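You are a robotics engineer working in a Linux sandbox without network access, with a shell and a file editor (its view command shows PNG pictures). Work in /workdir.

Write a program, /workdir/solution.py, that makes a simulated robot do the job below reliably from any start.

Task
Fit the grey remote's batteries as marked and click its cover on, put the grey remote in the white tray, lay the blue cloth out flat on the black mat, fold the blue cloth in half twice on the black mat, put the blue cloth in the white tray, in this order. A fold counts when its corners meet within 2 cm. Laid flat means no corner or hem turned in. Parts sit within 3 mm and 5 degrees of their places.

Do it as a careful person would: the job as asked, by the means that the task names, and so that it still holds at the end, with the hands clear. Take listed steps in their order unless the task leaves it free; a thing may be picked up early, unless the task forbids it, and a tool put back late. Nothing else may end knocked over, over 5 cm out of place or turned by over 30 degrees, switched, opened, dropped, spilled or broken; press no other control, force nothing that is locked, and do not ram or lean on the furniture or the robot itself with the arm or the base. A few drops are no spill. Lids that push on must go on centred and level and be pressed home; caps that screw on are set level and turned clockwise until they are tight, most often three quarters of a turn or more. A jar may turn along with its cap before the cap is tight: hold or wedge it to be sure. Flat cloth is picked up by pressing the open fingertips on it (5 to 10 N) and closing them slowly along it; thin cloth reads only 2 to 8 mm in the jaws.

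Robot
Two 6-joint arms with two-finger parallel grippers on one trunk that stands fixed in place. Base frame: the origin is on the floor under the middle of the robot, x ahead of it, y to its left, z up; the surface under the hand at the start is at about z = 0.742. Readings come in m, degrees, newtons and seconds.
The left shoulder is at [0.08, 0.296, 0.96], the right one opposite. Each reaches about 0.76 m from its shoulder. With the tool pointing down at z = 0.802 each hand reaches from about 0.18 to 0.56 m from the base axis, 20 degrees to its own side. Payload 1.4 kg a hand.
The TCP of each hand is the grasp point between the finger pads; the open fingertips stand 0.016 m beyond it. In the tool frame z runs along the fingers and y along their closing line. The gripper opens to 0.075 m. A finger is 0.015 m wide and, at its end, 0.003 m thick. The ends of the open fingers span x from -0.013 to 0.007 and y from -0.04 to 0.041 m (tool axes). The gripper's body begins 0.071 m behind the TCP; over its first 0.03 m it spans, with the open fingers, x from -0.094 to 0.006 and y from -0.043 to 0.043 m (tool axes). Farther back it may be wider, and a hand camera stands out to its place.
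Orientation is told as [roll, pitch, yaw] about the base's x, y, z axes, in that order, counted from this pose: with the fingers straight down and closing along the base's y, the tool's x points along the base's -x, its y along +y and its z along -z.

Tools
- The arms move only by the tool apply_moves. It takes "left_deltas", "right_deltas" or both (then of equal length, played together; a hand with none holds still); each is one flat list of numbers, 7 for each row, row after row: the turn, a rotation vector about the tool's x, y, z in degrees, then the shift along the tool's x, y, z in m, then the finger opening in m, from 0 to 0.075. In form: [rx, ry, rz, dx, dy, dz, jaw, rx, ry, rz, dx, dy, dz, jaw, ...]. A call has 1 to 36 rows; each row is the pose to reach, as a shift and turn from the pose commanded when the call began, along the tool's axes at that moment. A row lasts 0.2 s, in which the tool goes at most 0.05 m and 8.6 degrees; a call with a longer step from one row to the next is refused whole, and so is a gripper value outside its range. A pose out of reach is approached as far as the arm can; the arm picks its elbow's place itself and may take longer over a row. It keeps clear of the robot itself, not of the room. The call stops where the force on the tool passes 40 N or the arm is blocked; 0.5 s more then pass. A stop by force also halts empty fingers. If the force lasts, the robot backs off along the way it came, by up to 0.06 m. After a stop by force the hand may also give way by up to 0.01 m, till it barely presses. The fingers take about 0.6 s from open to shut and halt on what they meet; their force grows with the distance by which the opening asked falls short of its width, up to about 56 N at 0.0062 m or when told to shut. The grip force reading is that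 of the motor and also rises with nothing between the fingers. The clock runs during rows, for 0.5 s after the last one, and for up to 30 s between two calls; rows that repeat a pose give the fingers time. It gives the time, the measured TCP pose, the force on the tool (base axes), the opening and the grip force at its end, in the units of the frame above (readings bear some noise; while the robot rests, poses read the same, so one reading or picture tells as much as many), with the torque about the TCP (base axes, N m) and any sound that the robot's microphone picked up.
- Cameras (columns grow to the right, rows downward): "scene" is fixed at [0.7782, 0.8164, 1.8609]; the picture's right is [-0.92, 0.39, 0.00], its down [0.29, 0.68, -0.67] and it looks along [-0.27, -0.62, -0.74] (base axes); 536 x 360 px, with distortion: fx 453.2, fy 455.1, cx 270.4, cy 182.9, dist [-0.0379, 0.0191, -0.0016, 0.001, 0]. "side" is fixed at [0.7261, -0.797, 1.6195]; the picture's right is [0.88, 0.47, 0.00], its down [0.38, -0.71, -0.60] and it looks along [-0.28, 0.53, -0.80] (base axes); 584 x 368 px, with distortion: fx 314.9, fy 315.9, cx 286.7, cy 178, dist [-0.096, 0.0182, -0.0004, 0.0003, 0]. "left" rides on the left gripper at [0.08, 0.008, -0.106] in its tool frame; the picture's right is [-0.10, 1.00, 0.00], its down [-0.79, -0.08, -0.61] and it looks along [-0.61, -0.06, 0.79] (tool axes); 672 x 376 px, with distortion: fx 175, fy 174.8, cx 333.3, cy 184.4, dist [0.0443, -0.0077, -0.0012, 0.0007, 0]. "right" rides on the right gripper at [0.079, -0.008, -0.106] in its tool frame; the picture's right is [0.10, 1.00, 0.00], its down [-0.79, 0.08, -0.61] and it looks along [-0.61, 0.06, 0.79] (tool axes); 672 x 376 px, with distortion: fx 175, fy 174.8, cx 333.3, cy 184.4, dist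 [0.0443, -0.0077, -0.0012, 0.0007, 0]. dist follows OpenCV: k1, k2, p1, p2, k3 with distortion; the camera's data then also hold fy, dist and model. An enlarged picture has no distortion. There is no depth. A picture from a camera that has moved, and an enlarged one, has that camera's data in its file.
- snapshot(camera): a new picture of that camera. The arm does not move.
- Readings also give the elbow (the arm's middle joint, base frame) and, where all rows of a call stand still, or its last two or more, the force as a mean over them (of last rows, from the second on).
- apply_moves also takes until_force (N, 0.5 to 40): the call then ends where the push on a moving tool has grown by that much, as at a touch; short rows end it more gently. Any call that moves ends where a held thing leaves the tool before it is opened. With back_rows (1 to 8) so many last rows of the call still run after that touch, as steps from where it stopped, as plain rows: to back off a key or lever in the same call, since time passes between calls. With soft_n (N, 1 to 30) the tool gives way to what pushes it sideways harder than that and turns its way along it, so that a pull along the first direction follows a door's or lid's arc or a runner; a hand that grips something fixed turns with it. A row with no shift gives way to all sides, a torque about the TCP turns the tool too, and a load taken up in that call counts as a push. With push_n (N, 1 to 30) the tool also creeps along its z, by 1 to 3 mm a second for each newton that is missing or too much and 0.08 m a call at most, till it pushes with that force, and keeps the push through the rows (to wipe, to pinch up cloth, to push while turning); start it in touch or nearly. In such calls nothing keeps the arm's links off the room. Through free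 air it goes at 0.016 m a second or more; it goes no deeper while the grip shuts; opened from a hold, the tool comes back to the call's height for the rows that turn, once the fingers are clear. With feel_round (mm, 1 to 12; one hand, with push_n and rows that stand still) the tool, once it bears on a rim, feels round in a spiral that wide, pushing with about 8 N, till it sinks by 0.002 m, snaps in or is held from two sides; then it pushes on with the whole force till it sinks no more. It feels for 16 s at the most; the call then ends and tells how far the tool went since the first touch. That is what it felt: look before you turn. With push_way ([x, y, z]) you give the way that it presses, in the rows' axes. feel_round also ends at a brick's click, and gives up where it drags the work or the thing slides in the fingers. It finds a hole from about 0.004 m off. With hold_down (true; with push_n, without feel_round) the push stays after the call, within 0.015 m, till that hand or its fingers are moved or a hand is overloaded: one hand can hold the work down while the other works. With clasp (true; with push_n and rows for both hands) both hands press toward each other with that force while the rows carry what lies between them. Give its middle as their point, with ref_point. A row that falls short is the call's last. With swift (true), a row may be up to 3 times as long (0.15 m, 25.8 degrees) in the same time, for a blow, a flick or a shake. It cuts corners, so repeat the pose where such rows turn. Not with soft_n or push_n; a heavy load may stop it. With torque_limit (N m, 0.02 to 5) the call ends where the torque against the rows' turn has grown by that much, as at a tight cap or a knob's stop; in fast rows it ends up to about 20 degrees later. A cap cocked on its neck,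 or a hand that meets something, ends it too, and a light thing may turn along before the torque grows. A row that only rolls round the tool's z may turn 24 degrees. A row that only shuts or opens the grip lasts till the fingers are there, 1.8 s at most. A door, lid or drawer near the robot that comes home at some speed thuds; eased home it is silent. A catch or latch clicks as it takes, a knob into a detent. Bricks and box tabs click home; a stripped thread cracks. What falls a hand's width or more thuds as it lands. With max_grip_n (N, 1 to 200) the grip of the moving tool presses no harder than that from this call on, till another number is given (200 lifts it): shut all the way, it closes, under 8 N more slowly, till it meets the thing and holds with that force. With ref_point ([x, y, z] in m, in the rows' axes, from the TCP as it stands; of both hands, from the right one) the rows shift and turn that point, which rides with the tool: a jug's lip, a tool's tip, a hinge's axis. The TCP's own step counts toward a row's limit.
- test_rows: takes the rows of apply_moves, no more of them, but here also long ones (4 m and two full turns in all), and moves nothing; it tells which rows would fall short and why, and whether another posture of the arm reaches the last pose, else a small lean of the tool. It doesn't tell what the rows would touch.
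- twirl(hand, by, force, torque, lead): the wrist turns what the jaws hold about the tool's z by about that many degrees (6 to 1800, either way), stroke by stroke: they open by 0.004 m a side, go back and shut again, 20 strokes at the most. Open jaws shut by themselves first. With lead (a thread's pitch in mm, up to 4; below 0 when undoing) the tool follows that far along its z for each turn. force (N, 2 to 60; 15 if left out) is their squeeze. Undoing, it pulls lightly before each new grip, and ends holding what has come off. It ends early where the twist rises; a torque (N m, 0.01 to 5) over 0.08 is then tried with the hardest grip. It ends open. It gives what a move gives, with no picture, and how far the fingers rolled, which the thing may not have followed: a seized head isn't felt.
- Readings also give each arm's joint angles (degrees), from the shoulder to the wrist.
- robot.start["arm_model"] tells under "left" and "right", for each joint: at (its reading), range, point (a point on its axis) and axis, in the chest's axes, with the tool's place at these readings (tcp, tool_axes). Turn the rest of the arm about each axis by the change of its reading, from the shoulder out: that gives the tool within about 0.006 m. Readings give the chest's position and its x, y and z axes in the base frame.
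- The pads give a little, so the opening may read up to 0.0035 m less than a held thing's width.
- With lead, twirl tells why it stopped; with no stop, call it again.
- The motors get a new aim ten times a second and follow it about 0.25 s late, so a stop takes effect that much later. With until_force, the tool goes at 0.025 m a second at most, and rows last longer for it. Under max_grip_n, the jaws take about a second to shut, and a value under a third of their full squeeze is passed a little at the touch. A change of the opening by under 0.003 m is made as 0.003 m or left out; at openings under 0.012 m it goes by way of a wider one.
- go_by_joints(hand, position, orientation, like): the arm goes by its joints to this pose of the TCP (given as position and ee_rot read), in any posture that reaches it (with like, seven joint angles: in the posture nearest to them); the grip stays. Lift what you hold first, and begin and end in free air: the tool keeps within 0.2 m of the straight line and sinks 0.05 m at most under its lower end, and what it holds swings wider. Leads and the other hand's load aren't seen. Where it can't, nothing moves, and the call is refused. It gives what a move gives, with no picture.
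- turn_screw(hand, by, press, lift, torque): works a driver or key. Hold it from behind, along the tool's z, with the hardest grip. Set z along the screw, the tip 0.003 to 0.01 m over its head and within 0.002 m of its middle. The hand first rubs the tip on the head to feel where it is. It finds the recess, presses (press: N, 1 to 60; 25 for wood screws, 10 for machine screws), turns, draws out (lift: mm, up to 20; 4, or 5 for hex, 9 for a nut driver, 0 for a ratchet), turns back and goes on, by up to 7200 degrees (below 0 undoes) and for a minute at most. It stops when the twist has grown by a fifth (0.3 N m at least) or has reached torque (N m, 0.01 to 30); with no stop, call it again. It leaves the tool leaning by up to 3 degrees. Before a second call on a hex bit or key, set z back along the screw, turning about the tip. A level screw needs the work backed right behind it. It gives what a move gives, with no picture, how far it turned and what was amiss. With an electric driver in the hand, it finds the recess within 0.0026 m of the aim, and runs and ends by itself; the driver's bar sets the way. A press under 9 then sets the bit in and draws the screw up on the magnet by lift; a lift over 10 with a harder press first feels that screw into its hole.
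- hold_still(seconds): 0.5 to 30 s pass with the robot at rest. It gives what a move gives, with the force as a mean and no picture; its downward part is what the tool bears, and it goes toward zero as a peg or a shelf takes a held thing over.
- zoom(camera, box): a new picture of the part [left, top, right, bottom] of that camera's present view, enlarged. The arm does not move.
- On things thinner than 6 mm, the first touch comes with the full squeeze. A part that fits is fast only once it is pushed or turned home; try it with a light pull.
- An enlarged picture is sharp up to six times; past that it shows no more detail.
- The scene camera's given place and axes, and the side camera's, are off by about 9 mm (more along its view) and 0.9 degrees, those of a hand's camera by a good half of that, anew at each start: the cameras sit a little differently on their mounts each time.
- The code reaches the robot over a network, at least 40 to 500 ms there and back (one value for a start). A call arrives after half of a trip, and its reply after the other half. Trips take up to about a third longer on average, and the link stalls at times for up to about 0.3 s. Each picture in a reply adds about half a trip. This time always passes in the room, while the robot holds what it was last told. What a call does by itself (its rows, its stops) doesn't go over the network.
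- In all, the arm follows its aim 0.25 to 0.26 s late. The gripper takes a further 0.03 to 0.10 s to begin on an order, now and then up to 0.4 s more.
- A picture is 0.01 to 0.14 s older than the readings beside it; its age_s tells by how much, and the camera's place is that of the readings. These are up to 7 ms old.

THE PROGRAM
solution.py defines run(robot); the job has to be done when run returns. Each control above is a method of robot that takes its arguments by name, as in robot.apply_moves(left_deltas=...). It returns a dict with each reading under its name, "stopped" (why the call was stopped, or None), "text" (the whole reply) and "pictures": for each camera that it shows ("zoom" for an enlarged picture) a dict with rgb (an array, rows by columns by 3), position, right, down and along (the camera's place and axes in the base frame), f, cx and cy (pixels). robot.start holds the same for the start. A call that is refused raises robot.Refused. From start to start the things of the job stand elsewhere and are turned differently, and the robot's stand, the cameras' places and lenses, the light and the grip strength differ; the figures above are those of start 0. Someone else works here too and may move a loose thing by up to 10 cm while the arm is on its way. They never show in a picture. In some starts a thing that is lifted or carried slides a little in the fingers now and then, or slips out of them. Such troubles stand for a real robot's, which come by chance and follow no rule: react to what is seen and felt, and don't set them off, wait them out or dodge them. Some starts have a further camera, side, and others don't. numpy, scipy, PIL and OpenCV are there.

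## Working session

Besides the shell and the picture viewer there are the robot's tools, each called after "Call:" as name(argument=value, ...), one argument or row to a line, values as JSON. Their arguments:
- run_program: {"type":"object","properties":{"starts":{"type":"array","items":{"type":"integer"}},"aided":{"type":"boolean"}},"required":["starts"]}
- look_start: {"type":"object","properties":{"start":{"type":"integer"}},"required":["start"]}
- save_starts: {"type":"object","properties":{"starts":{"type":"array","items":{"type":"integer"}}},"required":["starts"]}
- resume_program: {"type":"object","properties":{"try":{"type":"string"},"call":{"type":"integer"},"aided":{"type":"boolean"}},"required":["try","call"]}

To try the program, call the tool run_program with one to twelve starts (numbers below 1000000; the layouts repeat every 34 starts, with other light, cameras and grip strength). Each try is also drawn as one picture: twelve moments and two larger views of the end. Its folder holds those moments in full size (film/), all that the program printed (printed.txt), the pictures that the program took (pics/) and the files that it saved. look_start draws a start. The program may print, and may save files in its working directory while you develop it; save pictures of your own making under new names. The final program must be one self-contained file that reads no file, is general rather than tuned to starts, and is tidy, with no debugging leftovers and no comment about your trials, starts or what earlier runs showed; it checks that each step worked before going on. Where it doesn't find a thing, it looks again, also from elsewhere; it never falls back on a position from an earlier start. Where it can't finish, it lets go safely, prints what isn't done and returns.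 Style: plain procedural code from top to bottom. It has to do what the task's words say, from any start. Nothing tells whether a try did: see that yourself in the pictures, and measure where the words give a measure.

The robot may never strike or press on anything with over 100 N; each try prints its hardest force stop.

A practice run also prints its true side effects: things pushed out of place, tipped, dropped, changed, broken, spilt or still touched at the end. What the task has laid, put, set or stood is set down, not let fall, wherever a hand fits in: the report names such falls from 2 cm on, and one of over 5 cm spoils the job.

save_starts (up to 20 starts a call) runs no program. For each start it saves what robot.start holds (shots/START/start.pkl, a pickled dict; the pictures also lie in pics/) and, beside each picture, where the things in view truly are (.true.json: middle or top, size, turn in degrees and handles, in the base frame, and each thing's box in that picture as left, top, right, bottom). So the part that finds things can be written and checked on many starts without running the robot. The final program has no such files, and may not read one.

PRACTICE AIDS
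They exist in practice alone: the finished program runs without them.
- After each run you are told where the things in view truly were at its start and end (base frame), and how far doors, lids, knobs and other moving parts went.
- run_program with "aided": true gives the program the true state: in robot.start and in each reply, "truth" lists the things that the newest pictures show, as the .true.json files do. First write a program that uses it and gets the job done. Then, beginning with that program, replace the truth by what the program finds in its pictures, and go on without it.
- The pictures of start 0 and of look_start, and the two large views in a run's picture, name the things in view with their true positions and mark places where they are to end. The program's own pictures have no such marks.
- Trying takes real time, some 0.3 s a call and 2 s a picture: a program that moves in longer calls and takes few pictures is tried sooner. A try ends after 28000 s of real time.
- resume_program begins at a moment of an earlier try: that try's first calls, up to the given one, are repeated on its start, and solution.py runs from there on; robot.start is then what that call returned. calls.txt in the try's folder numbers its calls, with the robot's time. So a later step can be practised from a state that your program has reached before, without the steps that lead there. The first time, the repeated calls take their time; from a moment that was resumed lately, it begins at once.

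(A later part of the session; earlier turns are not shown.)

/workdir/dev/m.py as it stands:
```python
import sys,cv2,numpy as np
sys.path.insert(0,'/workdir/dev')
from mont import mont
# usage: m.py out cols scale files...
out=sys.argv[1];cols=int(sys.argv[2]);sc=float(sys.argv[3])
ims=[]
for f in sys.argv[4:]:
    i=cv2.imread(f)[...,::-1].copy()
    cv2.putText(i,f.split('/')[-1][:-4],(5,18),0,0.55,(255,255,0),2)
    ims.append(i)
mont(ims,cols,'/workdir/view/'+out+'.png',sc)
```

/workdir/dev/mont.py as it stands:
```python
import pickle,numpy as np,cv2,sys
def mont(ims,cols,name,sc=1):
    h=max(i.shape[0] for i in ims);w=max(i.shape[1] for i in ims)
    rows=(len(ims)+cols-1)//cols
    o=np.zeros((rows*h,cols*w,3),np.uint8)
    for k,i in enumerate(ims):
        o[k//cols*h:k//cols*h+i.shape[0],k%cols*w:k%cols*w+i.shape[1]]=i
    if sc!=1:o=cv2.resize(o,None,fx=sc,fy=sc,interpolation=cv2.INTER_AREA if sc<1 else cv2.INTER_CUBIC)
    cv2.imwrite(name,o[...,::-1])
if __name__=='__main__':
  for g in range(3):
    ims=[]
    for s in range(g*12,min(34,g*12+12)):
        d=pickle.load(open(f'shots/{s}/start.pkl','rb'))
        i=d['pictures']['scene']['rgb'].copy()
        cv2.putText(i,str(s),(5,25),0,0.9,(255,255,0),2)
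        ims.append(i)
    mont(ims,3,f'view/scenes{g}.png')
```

```bash
cd /workdir; for s in 3 9 18 22 23; do echo == $s; grep -E 'SURVEY|pair|draw out|MISHAP|toward|span|rect|STATE|Trace|Error' runs/086_start$s/log.txt | cut -c1-130 | sed 's/|[ 0-9]*\]/]/' ; done
```

```text
== 3
[   67] STATE cal call 37
[  299] STATE stowed call 227
[  308] SURVEY 1 area 0.26 [(0, 55, 11), (1, 64, 4), (2, 124, 3), (3, 137, 3), (4, 111, 8), (5, 135, 3), (6, 141, 9), (7, 166
[  308] SURVEY 2 area 0.23 [(0, 55, 11), (1, 102, 3), (2, 123, 3), (3, 138, 7), (4, 151, 10), (5, 111, 3), (6, 166, 12), (7, 
[  345] SURVEY 3 area 0.27 [(0, 121, 2), (1, 106, 3), (2, 151, 1), (3, 125, 3), (4, 39, 11), (5, 129, 7), (6, 90, 6), (7, 149
[  345] pair 2.92 left [(4, -59), (1, 101)] stalls 0
[  395]    span 0.235
[  395]    toward -1
[  416] SURVEY 4 area 0.35 [(0, 95, 4), (1, 125, 4), (2, 176, 54), (3, 92, 3), (4, 32, 11), (5, 80, 5)]
[  416] pair 2.6 left [(5, -46), (0, 64)] stalls 0
[  463]    span 0.203
[  463]    toward 1
[  484] SURVEY 5 area 0.65 [(0, 36, 21), (1, 170, 24), (2, 143, 11), (3, 155, 7), (4, 90, 3), (5, 114, 1), (6, 134, 1)]
[  484] draw out left 4 -21 -1.6
[  520] SURVEY 6 area 0.29 [(0, 88, 4), (1, 105, 2), (2, 35, 18), (3, 106, 1), (4, 143, 1)]
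[  520] pair 1.49 left [(3, -73), (0, 107)] stalls 0
[  566]    span 0.25
[  566]    toward 1
[  583] SURVEY 7 area 0.64 [(0, 95, 4), (1, 91, 4), (2, 162, 3), (3, 166, 14), (4, 132, 2), (5, 97, 0)]
[  583] pair 1.75 left [(1, -74), (0, 86)] stalls 0
[  641]    span 0.17
[  641]    toward -1
[  661] SURVEY 8 area 0.75 [(0, 140, 2), (1, 118, 2), (2, 91, 3), (3, 134, 2), (4, 129, 3), (5, 96, 2)]
[  661] pair 2.2 left [(4, -93), (5, 87)] stalls 0
[  703]    span 0.186
[  703]    toward 1
[  719] SURVEY 9 area 0.73 [(0, 163, 12), (1, 108, 4), (2, 112, 1), (3, 145, 8), (4, 95, 2), (5, 165, 1), (6, 88, 2)]
[  719] pair 1.73 left [(4, -100), (6, 80)] stalls 1
[  763]    span 0.243
[  763]    toward 1
[  780] SURVEY 10 area 0.76 [(0, 159, 13), (1, 107, 4), (2, 125, 1), (3, 133, 2), (4, 79, 2), (5, 172, 6), (6, 156, 1), (7, 6
[  780] draw out right 7 20 -1.59
[  817] SURVEY 11 area 0.39 [(0, 118, 4), (1, 131, 5), (2, 101, 2), (3, 121, 2), (4, 83, 5)]
[  817] pair 1.11 left [(3, -84), (4, 96)] stalls 0
[  860]    span 0.329
[  860]    toward 1
[  877] SURVEY 12 area 0.67 [(0, 100, 4), (1, 100, 3), (2, 118, 1), (3, 49, 10)]
[  877] pair 0.82 left [(1, -63), (0, 97)] stalls 0
[  921]    span 0.263
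[  921]    toward -1
[  936] SURVEY 13 area 1.00 [(0, 122, 1), (1, 93, 1), (2, 125, 1), (3, 156, 8), (4, 96, 1)]
[  936]   rect [296. 294. 301. 302.] fill 1.09 box [27.  4. 25.  3.]
[  936] pair 1.24 left [(2, -89), (4, 91)] stalls 0
[  977]    span 0.269
[  977]    toward 1
[  993] SURVEY 14 area 0.96 [(0, 109, 3), (1, 97, 2), (2, 91, 3), (3, 107, 2)]
[  993]   rect [298. 291. 300. 284.] fill 1.08 box [13. 11. 21.  4.]
[  993] pair 1.11 left [(1, -73), (0, 87)] stalls 1
[ 1037]    span 0.252
[ 1037]    toward -1
[ 1054] Traceback (most recent call last):
== 9
[   70] STATE cal call 35
[   96] MISHAP the left hand was stopped on its way
[  138] MISHAP the battery or the remote is not where it should be
[  377] STATE stowed call 272
[  386] SURVEY 1 area 0.28 [(0, 95, 1), (1, 90, 3), (2, 100, 3), (3, 54, 8), (4, 75, 4), (5, 129, 1), (6, 122, 8), (7, 65, 7)
[  386] SURVEY 2 area 0.18 [(0, 145, 6), (1, 149, 2), (2, 108, 4), (3, 51, 12), (4, 174, 16), (5, 77, 1), (6, 127, 6), (7, 97
[  428] SURVEY 3 area 0.25 [(0, 98, 4), (1, 150, 3), (2, 158, 10), (3, 151, 22), (4, 97, 5), (5, 121, 3), (6, 79, 5), (7, 117
[  428] pair 2.48 right [(6, -48), (0, 17)] stalls 0
[  480]    span 0.12
[  480]    toward 1
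[  502] SURVEY 4 area 0.49 [(0, 93, 4), (1, 90, 4), (2, 99, 5), (3, 56, 13)]
[  502] pair 1.73 left [(1, -62), (0, 78)] stalls 0
[  548]    span 0.138
[  548]    toward -1
[  566] SURVEY 5 area 0.75 [(0, 94, 4), (1, 117, 2), (2, 165, 6), (3, 151, 8), (4, 147, 12), (5, 87, 4), (6, 151, 1), (7, 103
[  566] pair 1.31 left [(5, -87), (7, 93)] stalls 0
[  613]    span 0.245
[  613]    toward 1
[  631] SURVEY 6 area 0.96 [(0, 94, 2), (1, 135, 1), (2, 133, 1), (3, 180, 471), (4, 127, 1), (5, 75, 5), (6, 97, 2), (7, 98,
[  631]   rect [285. 270. 293. 301.] fill 1.12 box [18. 13.  9. 34.]
[  631] pair 2.15 left [(5, -115), (7, 65)] stalls 0
[  638] MISHAP the cloth has moved
[  645] SURVEY 7 area 0.96 [(0, 98, 1), (1, 135, 1), (2, 132, 1), (3, 179, 247), (4, 120, 1), (5, 55, 1), (6, 97, 2), (7, 101
[  645]   rect [284. 273. 292. 303.] fill 1.11 box [20. 13.  8. 33.]
[  645] pair 2.43 left [(2, -61), (0, 54)] stalls 1
[  691]    span 0.27
[  691]    toward -1
[  706] SURVEY 8 area 0.98 [(0, 96, 4), (1, 139, 1), (2, 122, 1), (3, 169, 34), (4, 179, 15), (5, 120, 1), (6, 102, 4)]
[  706]   rect [296. 276. 296. 285.] fill 1.14 box [18. 15. 19. 25.]
[  706] pair 1.4 left [(5, -89), (6, 91)] stalls 2
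[  750]    span 0.256
[  750]    toward 1
[  759] MISHAP an arm was stopped while it led the cloth
[  769] SURVEY 9 area 0.95 [(0, 86, 4), (1, 141, 3), (2, 124, 1), (3, 140, 3), (4, 104, 3), (5, 97, 6), (6, 124, 8), (7, 166,
[  769]   rect [297. 280. 295. 275.] fill 1.12 box [ 6. 31.  5. 28.]
[  769] pair 2.03 left [(5, -86), (6, 94)] stalls 3
[  813]    span 0.259
[  813]    toward 1
[  823] MISHAP an arm was stopped while it led the cloth
[  832] SURVEY 10 area 0.98 [(0, 90, 2), (1, 147, 4), (2, 125, 5), (3, 137, 0), (4, 97, 5), (5, 90, 4), (6, 108, 2), (7, 163,
[  832]   rect [301. 279. 297. 300.] fill 1.08 box [11. 12.  4. 29.]
[  832] draw out right 0 -3 -1.85
[  872] SURVEY 11 area 0.39 [(0, 83, 1), (1, 144, 1), (2, 107, 4), (3, 171, 26), (4, 86, 2), (5, 99, 2), (6, 129, 1), (7, 147
[  872] pair 0.86 left [(2, -93), (0, 87)] stalls 0
[  920]    span 0.248
[  920]    toward -1
[  941] SURVEY 12 area 0.97 [(0, 101, 3), (1, 137, 4), (2, 126, 3), (3, 180, 1626), (4, 156, 13), (5, 114, 3), (6, 129, 3), (
[  941]   rect [281. 278. 289. 291.] fill 1.15 box [20. 23. 18. 24.]
[  941] pair 1.93 left [(5, -90), (6, 110)] stalls 0
[  985]    span 0.249
[  985]    toward 1
[ 1003] SURVEY 13 area 0.98 [(0, 98, 1), (1, 146, 1), (2, 118, 3), (3, 130, 6), (4, 69, 3), (5, 107, 1), (6, 123, 2), (7, 163
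[ 1003]   rect [296. 275. 293. 293.] fill 1.12 box [17. 20. 15. 21.]
[ 1003] pair 1.8 left [(2, -69), (0, 46)] stalls 1
[ 1068]    span 0.248
[ 1068]    toward -1
[ 1088] SURVEY 14 area 0.94 [(0, 96, 6), (1, 159, 1), (2, 180, 1696), (3, 129, 8), (4, 144, 4), (5, 112, 2), (6, 52, 0), (7, 
[ 1088]   rect [276. 273. 299. 294.] fill 1.12 box [ 7. 19. 10. 50.]
[ 1088] pair 0.18 left [(7, -90), (8, 90)] stalls 2
[ 1150]    span 0.257
[ 1150]    toward 1
[ 1163] Traceback (most recent call last):
== 18
[   75] STATE cal call 37
[  408] STATE stowed call 249
[  417] SURVEY 1 area 0.29 [(0, 52, 9), (1, 160, 2), (2, 151, 12), (3, 83, 3), (4, 171, 4), (5, 48, 4), (6, 61, 3), (7, 152, 
[  417] SURVEY 2 area 0.22 [(0, 62, 8), (1, 113, 3), (2, 129, 2), (3, 64, 3), (4, 168, 27), (5, 48, 14), (6, 172, 4)]
[  470] SURVEY 3 area 0.26 [(0, 98, 3), (1, 121, 3), (2, 111, 3), (3, 128, 2), (4, 120, 4), (5, 137, 6), (6, 115, 3), (7, 111
[  470] pair 2.75 right [(7, -56), (0, 124)] stalls 0
[  524]    span 0.251
[  524]    toward 1
[  542] SURVEY 4 area 0.85 [(0, 87, 1), (1, 98, 2), (2, 92, 3), (3, 78, 2)]
[  542]   rect [274. 239. 298. 306.] fill 1.06 box [52.  1. 15. 25.]
[  542] pair 0.4 right [(1, -74), (0, 106)] stalls 0
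[  592]    span 0.229
[  592]    toward -1
[  609] SURVEY 5 area 0.93 [(0, 82, 3), (1, 111, 2), (2, 138, 4), (3, 154, 1), (4, 90, 2), (5, 86, 3)]
[  609]   rect [288. 256. 306. 300.] fill 1.10 box [10.  4.  5. 50.]
[  609] pair -0.07 left [(4, -90), (5, 90)] stalls 0
[  659]    span 0.28
[  659]    toward 1
[  676] SURVEY 6 area 0.97 [(0, 90, 1), (1, 159, 1), (2, 107, 4), (3, 176, 89), (4, 84, 1), (5, 87, 2)]
[  676]   rect [286. 302. 313. 283.] fill 1.07 box [10.  2.  6. 39.]
[  676] pair 1.04 left [(2, -82), (0, 98)] stalls 0
[  729]    span 0.235
[  729]    toward -1
[  746] SURVEY 7 area 0.96 [(0, 80, 2), (1, 153, 3), (2, 114, 5), (3, 156, 8), (4, 92, 3), (5, 91, 1)]
[  746]   rect [278. 312. 310. 274.] fill 1.08 box [13.  3. 10. 40.]
[  746] pair 0.05 left [(4, -96), (5, 84)] stalls 1
[  795]    span 0.277
[  795]    toward 1
[  813] SURVEY 8 area 1.00 [(0, 90, 3), (1, 179, 153), (2, 103, 4), (3, 166, 9), (4, 80, 2), (5, 94, 1)]
[  813]   rect [293. 304. 312. 296.] fill 1.06 box [11.  2.  5. 25.]
[  813] STATE fold0_469 call 469
[  858]    span 0.262
[  905] MISHAP the cloth's lower corners do not come to lie flat
[  922] SURVEY 21 area 0.26 [(0, 117, 3), (1, 105, 0), (2, 153, 0), (3, 171, 7), (4, 119, 8), (5, 103, 4), (6, 142, 2), (7, 9
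[  922] STATE fold-1_528 call 528
[  922] pair 0.92 left [(5, -87), (7, 93)] stalls 0
[  973]    span 0.265
[  973]    toward 1
[  991] SURVEY 22 area 0.49 [(0, 112, 4), (1, 91, 2), (2, 142, 7), (3, 122, 3), (4, 155, 3), (5, 125, 2), (6, 119, 3)]
[  991] pair 2.72 left [(3, -63), (1, 117)] stalls 0
[ 1042]    span 0.253
[ 1042]    toward -1
[ 1059] SURVEY 23 area 0.99 [(0, 85, 2), (1, 124, 2), (2, 138, 2), (3, 79, 3), (4, 89, 1)]
[ 1059]   rect [296. 304. 310. 288.] fill 1.06 box [ 8.  5.  2. 30.]
[ 1059] pair 0.5 right [(3, -88), (4, 92)] stalls 0
[ 1111]    span 0.265
[ 1111]    toward 1
[ 1128] SURVEY 24 area 1.00 [(0, 94, 1), (1, 113, 2), (2, 74, 2), (3, 114, 2)]
[ 1128]   rect [297. 298. 308. 300.] fill 1.06 box [ 8. 11.  5. 20.]
[ 1128] pair 1.05 left [(1, -68), (0, 92)] stalls 1
[ 1179]    span 0.264
[ 1179]    toward -1
[ 1195] SURVEY 25 area 1.00 [(0, 95, 3), (1, 126, 1), (2, 139, 5), (3, 90, 2), (4, 109, 2)]
[ 1195]   rect [301. 306. 298. 291.] fill 1.07 box [ 4. 10. 12. 19.]
[ 1195] pair 0.33 left [(3, -89), (4, 91)] stalls 2
[ 1244]    span 0.268
[ 1244]    toward 1
[ 1262] SURVEY 26 area 0.97 [(0, 102, 3), (1, 107, 1), (2, 145, 6), (3, 94, 3), (4, 164, 8), (5, 130, 4), (6, 150, 1)]
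[ 1262]   rect [301. 288. 295. 291.] fill 1.08 box [ 8. 15. 10. 13.]
[ 1262] pair 0.9 left [(1, -72), (0, 88)] stalls 3
[ 1311]    span 0.263
[ 1311]    toward -1
[ 1325] Traceback (most recent call last):
== 22
[   84] STATE cal call 39
[  405] STATE stowed call 243
[  416] SURVEY 1 area 0.20 [(0, 80, 4), (1, 160, 6), (2, 121, 2), (3, 87, 1), (4, 132, 2), (5, 68, 4), (6, 124, 4), (7, 72, 7
[  416] SURVEY 2 area 0.29 [(0, 73, 6), (1, 168, 26), (2, 147, 5), (3, 73, 5), (4, 132, 3), (5, 139, 3), (6, 165, 6), (7, 159
[  465] SURVEY 3 area 0.25 [(0, 46, 10), (1, 166, 22), (2, 142, 0), (3, 168, 3), (4, 139, 3), (5, 133, 4), (6, 116, 3), (7, 9
[  465] pair 1.77 left [(7, -62), (10, 118)] stalls 0
[  528]    span 0.361
[  528]    toward 1
[  547] SURVEY 4 area 0.61 [(0, 89, 2), (1, 87, 3), (2, 35, 22), (3, 129, 1)]
[  547] pair 2.04 left [(1, -63), (0, 47)] stalls 0
[  601]    span 0.263
[  601]    toward -1
[  622] SURVEY 5 area 0.90 [(0, 84, 7), (1, 118, 4), (2, 154, 1), (3, 160, 1), (4, 134, 5), (5, 131, 1), (6, 125, 3)]
[  622]   rect [279. 267. 274. 284.] fill 1.15 box [22. 29.  9. 42.]
[  622] pair 3.27 left [(4, -91), (6, 89)] stalls 0
[  674]    span 0.233
[  674]    toward 1
[  691] SURVEY 6 area 0.90 [(0, 95, 2), (1, 162, 17), (2, 176, 20), (3, 100, 5), (4, 111, 3), (5, 99, 4)]
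[  691]   rect [248. 283. 303. 265.] fill 1.16 box [27. 11.  6. 61.]
[  691] pair 1.51 left [(3, -77), (0, 58)] stalls 1
[  749]    span 0.247
[  749]    toward -1
[  766] SURVEY 7 area 0.96 [(0, 98, 2), (1, 94, 4), (2, 86, 3), (3, 93, 5)]
[  766]   rect [298. 276. 296. 301.] fill 1.08 box [18. 15.  7. 25.]
[  766] pair -0.05 left [(2, -97), (3, 83)] stalls 0
[  817]    span 0.261
[  817]    toward 1
[  835] SURVEY 8 area 1.00 [(0, 94, 4), (1, 87, 5), (2, 89, 3), (3, 99, 4)]
[  835]   rect [307. 301. 299. 303.] fill 1.05 box [ 5. 18.  8. 18.]
[  835] STATE fold0_474 call 474
[  882]    span 0.261
[  906] SURVEY 17 area 0.51 [(0, 85, 4), (1, 91, 3), (2, 117, 3), (3, 112, 1), (4, 97, 1)]
[  906]   rect [308. 144. 300. 151.] fill 1.09 box [15.  7.  5. 11.]
[  906] STATE fold1_519 call 519
[  948] SURVEY 23 area 0.26 [(0, 94, 1), (1, 155, 0), (2, 84, 4), (3, 92, 3), (4, 90, 2), (5, 159, 9)]
[  948]   rect [142. 152. 170. 144.] fill 1.08 box [ 4.  9. 22. 12.]
[  948] STATE fold2_546 call 546
[ 1031] STATE end call 598
== 23
[   68] STATE cal call 35
[  329] STATE stowed call 241
[  337] SURVEY 1 area 0.25 [(0, 119, 4), (1, 90, 2), (2, 116, 1), (3, 83, 3), (4, 126, 5), (5, 163, 28), (6, 60, 7), (7, 178,
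[  337] SURVEY 2 area 0.24 [(0, 55, 9), (1, 109, 4), (2, 151, 11), (3, 86, 3), (4, 101, 4), (5, 176, 126), (6, 73, 7)]
[  376] SURVEY 3 area 0.27 [(0, 93, 3), (1, 158, 3), (2, 120, 2), (3, 170, 10), (4, 73, 3), (5, 94, 4), (6, 52, 7)]
[  376] pair 2.02 left [(4, -98), (5, 82)] stalls 0
[  423]    span 0.277
[  423]    toward 1
[  440] SURVEY 4 area 0.69 [(0, 89, 4), (1, 168, 4), (2, 97, 3), (3, 111, 1), (4, 156, 4), (5, 96, 4), (6, 107, 4), (7, 96, 2
[  440] pair 1.51 left [(3, -67), (2, 68)] stalls 0
[  482]    span 0.23
[  482]    toward -1
[  497] SURVEY 5 area 0.91 [(0, 145, 2), (1, 137, 2), (2, 102, 2), (3, 155, 7), (4, 84, 4), (5, 90, 3)]
[  497]   rect [281. 305. 282. 249.] fill 1.13 box [18.  9. 42. 25.]
[  497] pair 0.3 left [(4, -86), (5, 94)] stalls 0
[  538]    span 0.259
[  538]    toward 1
[  555] SURVEY 6 area 0.94 [(0, 94, 3), (1, 84, 3), (2, 82, 4), (3, 73, 5)]
[  555]   rect [304. 294. 294. 288.] fill 1.04 box [ 5. 17. 14. 20.]
[  555] pair 1.12 left [(1, -71), (0, 69)] stalls 1
[  598]    span 0.244
[  598]    toward -1
[  618] SURVEY 7 area 1.02 [(0, 120, 4), (1, 95, 3), (2, 86, 3), (3, 99, 2)]
[  618]   rect [298. 307. 314. 292.] fill 1.07 box [ 2.  9. 21.  9.]
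[  618] pair -0.15 left [(2, -89), (3, 91)] stalls 0
[  659]    span 0.267
[  659]    toward 1
[  676] SURVEY 8 area 1.03 [(0, 102, 2), (1, 96, 2), (2, 102, 2), (3, 110, 1)]
[  676]   rect [305. 299. 302. 308.] fill 1.08 box [10. 13. 10.  8.]
[  676] pair 0.88 left [(1, -69), (0, 71)] stalls 1
[  719]    span 0.268
[  719]    toward -1
[  734] SURVEY 9 area 0.96 [(0, 127, 1), (1, 83, 5), (2, 90, 2), (3, 105, 1)]
[  734]   rect [287. 293. 305. 290.] fill 1.07 box [13.  8. 29.  6.]
[  734] pair 0.24 left [(2, -95), (3, 85)] stalls 2
[  776]    span 0.265
[  776]    toward 1
[  792] SURVEY 10 area 0.99 [(0, 141, 2), (1, 126, 3), (2, 96, 4), (3, 99, 4), (4, 165, 1), (5, 96, 1)]
[  792]   rect [303. 295. 298. 293.] fill 1.07 box [18.  6. 17. 10.]
[  792] pair 2.3 left [(2, -71), (1, 69)] stalls 3
[  836]    span 0.257
[  836]    toward -1
[  851] SURVEY 11 area 0.99 [(0, 122, 2), (1, 87, 5), (2, 98, 3), (3, 169, 10), (4, 107, 1)]
[  851]   rect [299. 293. 300. 290.] fill 1.09 box [18.  9. 21.  6.]
[  851] draw out left 2 25 -1.47
[  886] SURVEY 12 area 0.49 [(0, 112, 4), (1, 143, 3), (2, 171, 49), (3, 150, 4), (4, 110, 0), (5, 124, 3)]
[  886] pair 1.79 left [(4, -102), (5, 78)] stalls 0
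[  930]    span 0.303
[  930]    toward 1
[  951] SURVEY 13 area 0.77 [(0, 125, 3), (1, 90, 5), (2, 90, 3), (3, 115, 0)]
[  951] pair 2.87 left [(2, -24), (1, 66)] stalls 0
[  995]    span 0.226
[  995]    toward -1
[ 1010] SURVEY 14 area 0.94 [(0, 95, 5), (1, 73, 6), (2, 111, 2), (3, 107, 3)]
[ 1010]   rect [274. 303. 299. 268.] fill 1.11 box [14. 20. 50.  6.]
[ 1010] pair 0.92 left [(2, -94), (3, 86)] stalls 0
[ 1052]    span 0.259
[ 1052]    toward 1
[ 1064] Traceback (most recent call last):
```

```bash
cd /workdir; R=runs/086_start; python3 dev/m.py a 5 0.8 ${R}23/s00[4-9].png ${R}23/s01[01].png ${R}18/s00[5-8].png ${R}18/s02[3-6].png ${R}9/s00[689].png ${R}9/s010.png
```

```text
(no output)
```

View /workdir/view/a.png

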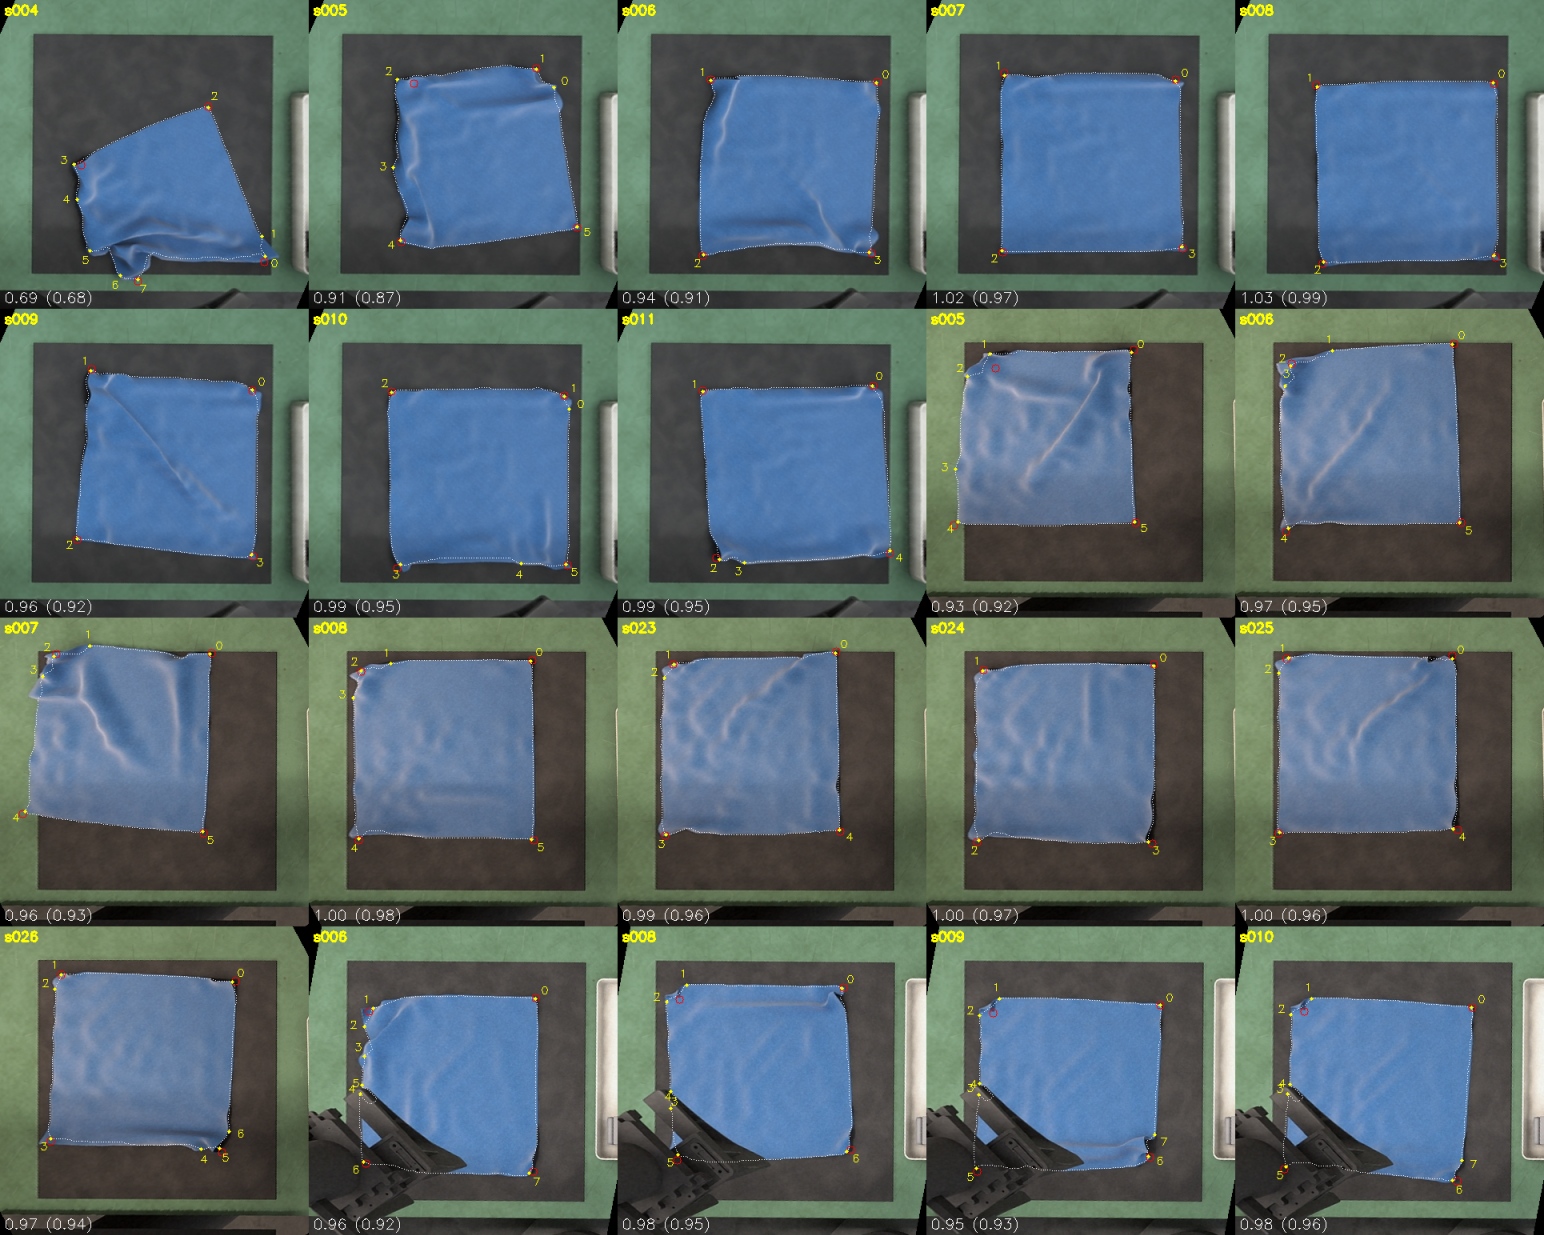

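```bash
cd /workdir; R=runs/086_start; grep -E 'taken|hung|draped|bottom|placed|now|carried|off|patted|nip|hem' ${R}22/log.txt | tail -26 | cut -c1-190| sed 's/|[ 0-9]*\]/]/'; echo; grep -A14 'fold0_469' ${R}18/log.txt | cut -c1-190| sed 's/|[ 0-9]*\]/]/'; python3 dev/m.py a 5 0.5 ${R}18/m009.png ${R}18/m01[0-6].png ${R}22/m0{09,1*,2*}.png ${R}22/s017.png ${R}22/s023.png
```

```text
[  691]   now [[329, 90, 12], [337, -196, 11], [648, -175, 9], [606, 73, 28]] open 0.88 top 35 d [252, 278, 286, 312, 380, 415]
[  716]   nip left 0.04 gap 0.0018 in 5 up -9
[  739]   nip right 0.04 gap 0.0018 in 5 up -6
[  766]   now [[365, 129, 1], [329, -171, 12], [632, -203, 13], [640, 93, 1]] open 0.93 top 21 d [277, 296, 302, 305, 407, 427]
[  789]   nip left 0.04 gap 0.0018 in -1 up -4
[  809]   nip right 0.04 gap 0.0018 in -8 up -0
[  835]   now [[325, 86, 2], [333, -211, 14], [643, -220, 9], [631, 84, 5]] open 0.96 top 16 d [297, 304, 306, 310, 419, 442]
[  855]   nip left 0.04 gap 0.0021 in -2 up -4
[  874]   nip right 0.04 gap 0.0018 in -9 up -2
[  874] taken [[357, 81, 33], [362, -201, 36], [643, -220, 9], [631, 84, 5]] open 0.91 top 36 d [275, 282, 283, 304, 392, 417]
[  882] hung [[320, 91, 347], [317, -205, 354], [323, -200, 44], [316, 98, 65]] open 0.08 top 357 d [282, 296, 299, 310, 419, 420]
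[  892] draped [[438, 88, 76], [436, -203, 79], [341, -204, 1], [363, 101, 13]] open 0.55 top 79 d [99, 123, 291, 306, 316, 320]
[  892]   bottom [[361.0, 99.0], [345.0, -202.0]] [0.029 0.022]
[  897] placed [[378, 96, 19], [348, -195, 24], [341, -204, 1], [362, 101, 13]] open 0.5 top 24 d [18, 26, 292, 296, 303, 306]
[  906]   now [[350, 97, 15], [342, -201, 17], [341, -204, 1], [363, 101, 13]] open 0.5 top 19 d [14, 16, 298, 301, 303, 306]
[  930]   nip right 0.04 gap 0.0021 in 3 up -2
[  930] taken [[360, 96, 15], [342, -201, 17], [341, -204, 1], [374, 95, 11]] open 0.48 top 26 d [15, 16, 297, 298, 301, 301]
[  930]   hem 0.034
[  939] placed [[334, -180, 22], [339, -204, 12], [341, -204, 1], [352, -168, 30]] open 0.25 top 36 d [11, 23, 26, 33, 42, 48]
[  948]   now [[343, -228, 8], [337, -205, 3], [341, -204, 1], [339, -195, 11]] open 0.26 top 38 d [5, 13, 14, 24, 25, 33]
[  985]   nip right 0.05 gap 0.0029 in 14 up 0
[  985] taken [[355, -208, 12], [345, -192, 15], [341, -204, 1], [348, -179, 24]] open 0.24 top 49 d [16, 18, 19, 19, 32, 35]
[  993] carried [[463, -474, 189], [403, -323, 10], [414, -289, 8], [455, -446, 185]] open 0.3 top 210 d [29, 36, 220, 240, 242, 263]
[ 1003] placed [[465, -505, 15], [404, -323, 12], [416, -289, 9], [456, -467, 28]] open 0.34 top 50 d [36, 41, 154, 183, 192, 222]
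[ 1007] off [[452, -505, 3], [404, -323, 11], [416, -289, 9], [445, -470, 24]] open 0.35 top 46 d [36, 41, 153, 184, 188, 219]
[ 1026] patted [[449, -507, 3], [404, -323, 11], [417, -289, 10], [443, -476, 18]] open 0.35 top 45 d [35, 36, 158, 189, 190, 220]

[  813] STATE fold0_469 call 469
[  832]   nip left 0.04 gap 0.0022 in 5 up -2
[  850]   nip right 0.04 gap 0.0018 in 2 up -2
[  850] taken [[298, -2, 18], [291, -298, 29], [573, -306, 9], [553, -7, 1]] open 0.89 top 40 d [256, 283, 296, 300, 393, 409]
[  858]    span 0.262
[  858] hung [[285, 0, 330], [286, -303, 350], [290, -262, 39], [291, 20, 89]] open 0.09 top 367 d [242, 286, 304, 314, 392, 415]
[  868] draped [[393, 0, 58], [407, -300, 74], [318, -278, 1], [358, 25, 13]] open 0.5 top 81 d [62, 117, 294, 301, 306, 334]
[  868]   bottom [[357.0, 20.0], [320.0, -278.0]] [0.037 0.033]
[  884] draped [[395, 3, 58], [406, -300, 75], [317, -277, 1], [359, 26, 13]] open 0.5 top 81 d [62, 118, 296, 304, 306, 335]
[  884]   bottom [[357.0, 21.0], [319.0, -276.0]] [0.037 0.033]
[  901] draped [[397, 1, 57], [408, -300, 76], [317, -278, 1], [358, 25, 14]] open 0.5 top 81 d [63, 120, 296, 302, 306, 335]
[  901]   bottom [[357.0, 20.0], [319.0, -277.0]] [0.037 0.033]
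[  905] MISHAP the cloth's lower corners do not come to lie flat
[  922] SURVEY 21 area 0.26 [(0, 117, 3), (1, 105, 0), (2, 153, 0), (3, 171, 7), (4, 119, 8), (5, 103, 4), (6, 142, 2), (7, 99, 3)]
[  922]   now [[434, -2, 17], [420, -298, 1], [395, -234, 1], [390, -14, 1]] open 0.3 top 55 d [48, 69, 220, 236, 286, 297]
```

View /workdir/view/a.png

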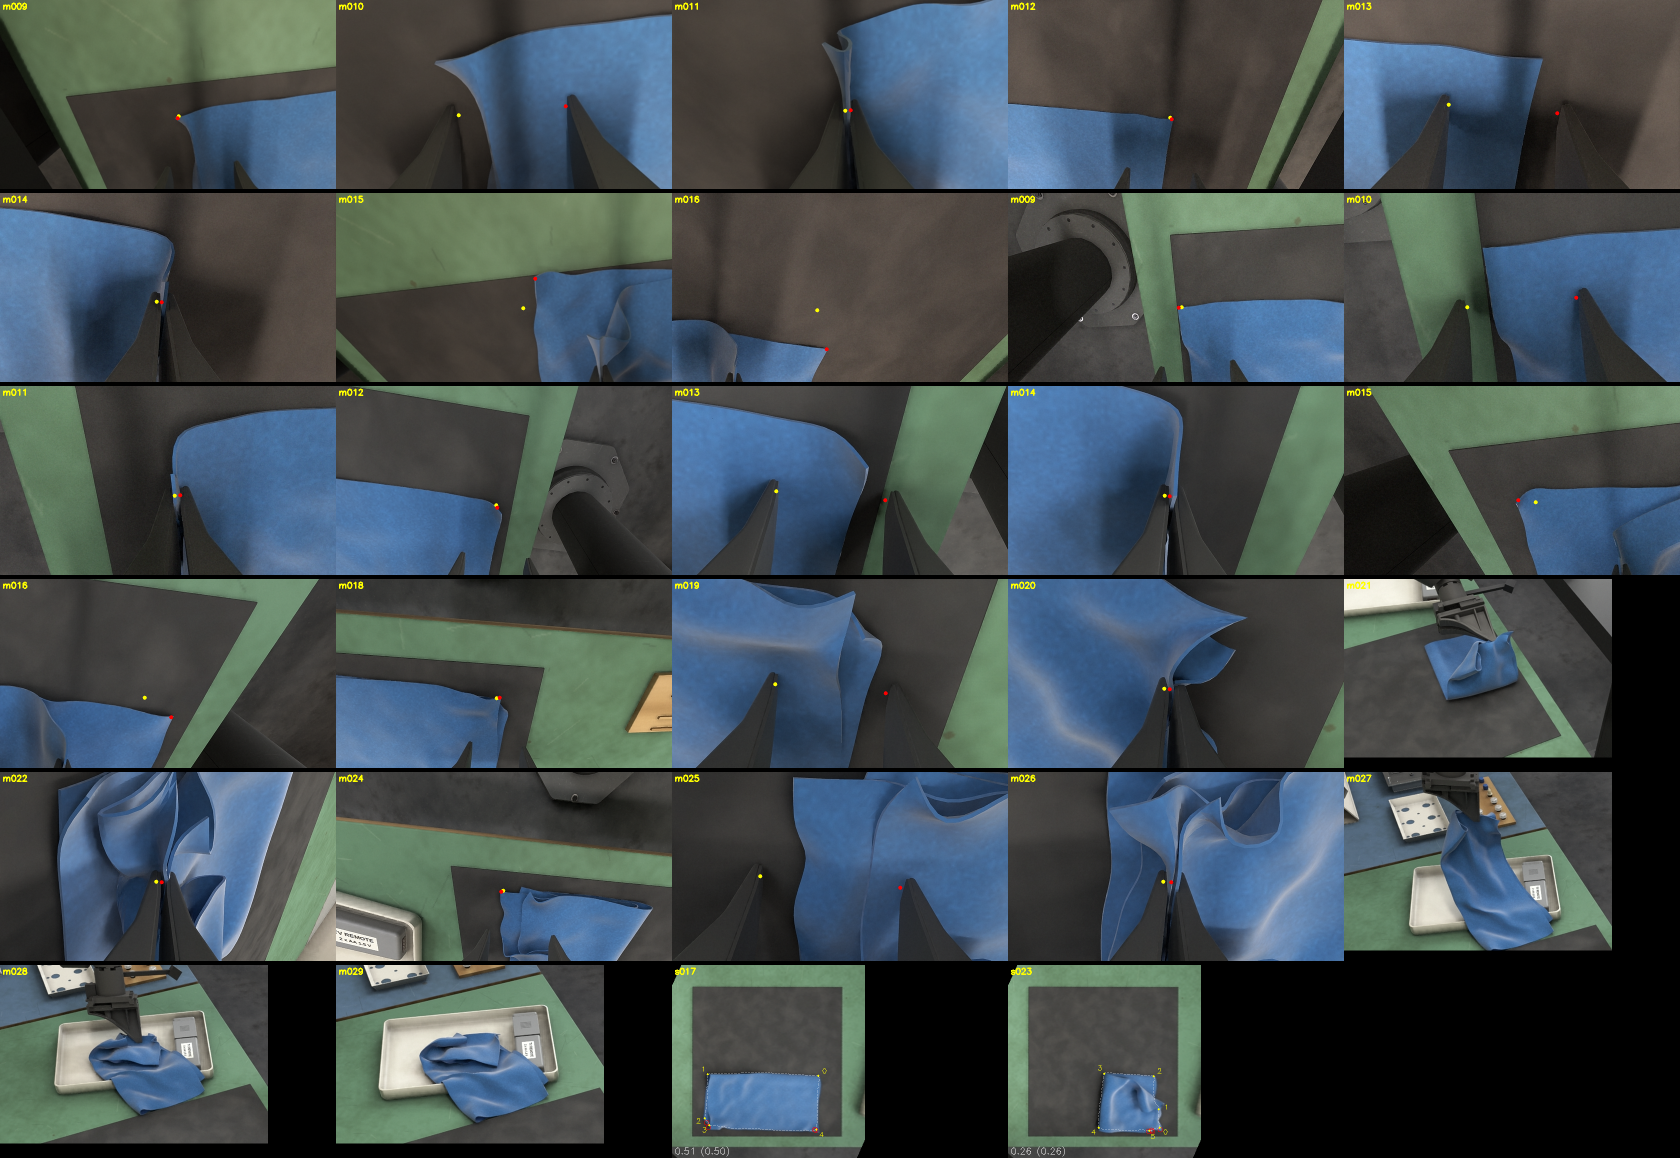

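```bash
cd /workdir
head -3 runs/086_start23/calls.txt; cat > dev/calls.py <<'E'
import sys,re
for R in sys.argv[1:]:
    calls=[]
    for l in open(R+'/calls.txt'):
        m=re.match(r'\s*(\d+)\D+?([\d.]+)',l)
        if m: calls.append((int(m[1]),l))
    print(R,calls[300][1].strip())
E
python3 dev/calls.py runs/086_start23; grep -n 'zoom' runs/086_start23/calls.txt | tail -5
```

```text
1 0.8 s go_by_joints
2 1.6 s go_by_joints
3 4.9 s apply_moves
runs/086_start23 301 421.1 s apply_moves
668:668 1010.5 s zoom
669:669 1010.6 s zoom
670:670 1010.7 s zoom
674:674 1016.5 s zoom
685:685 1033.2 s zoom
```

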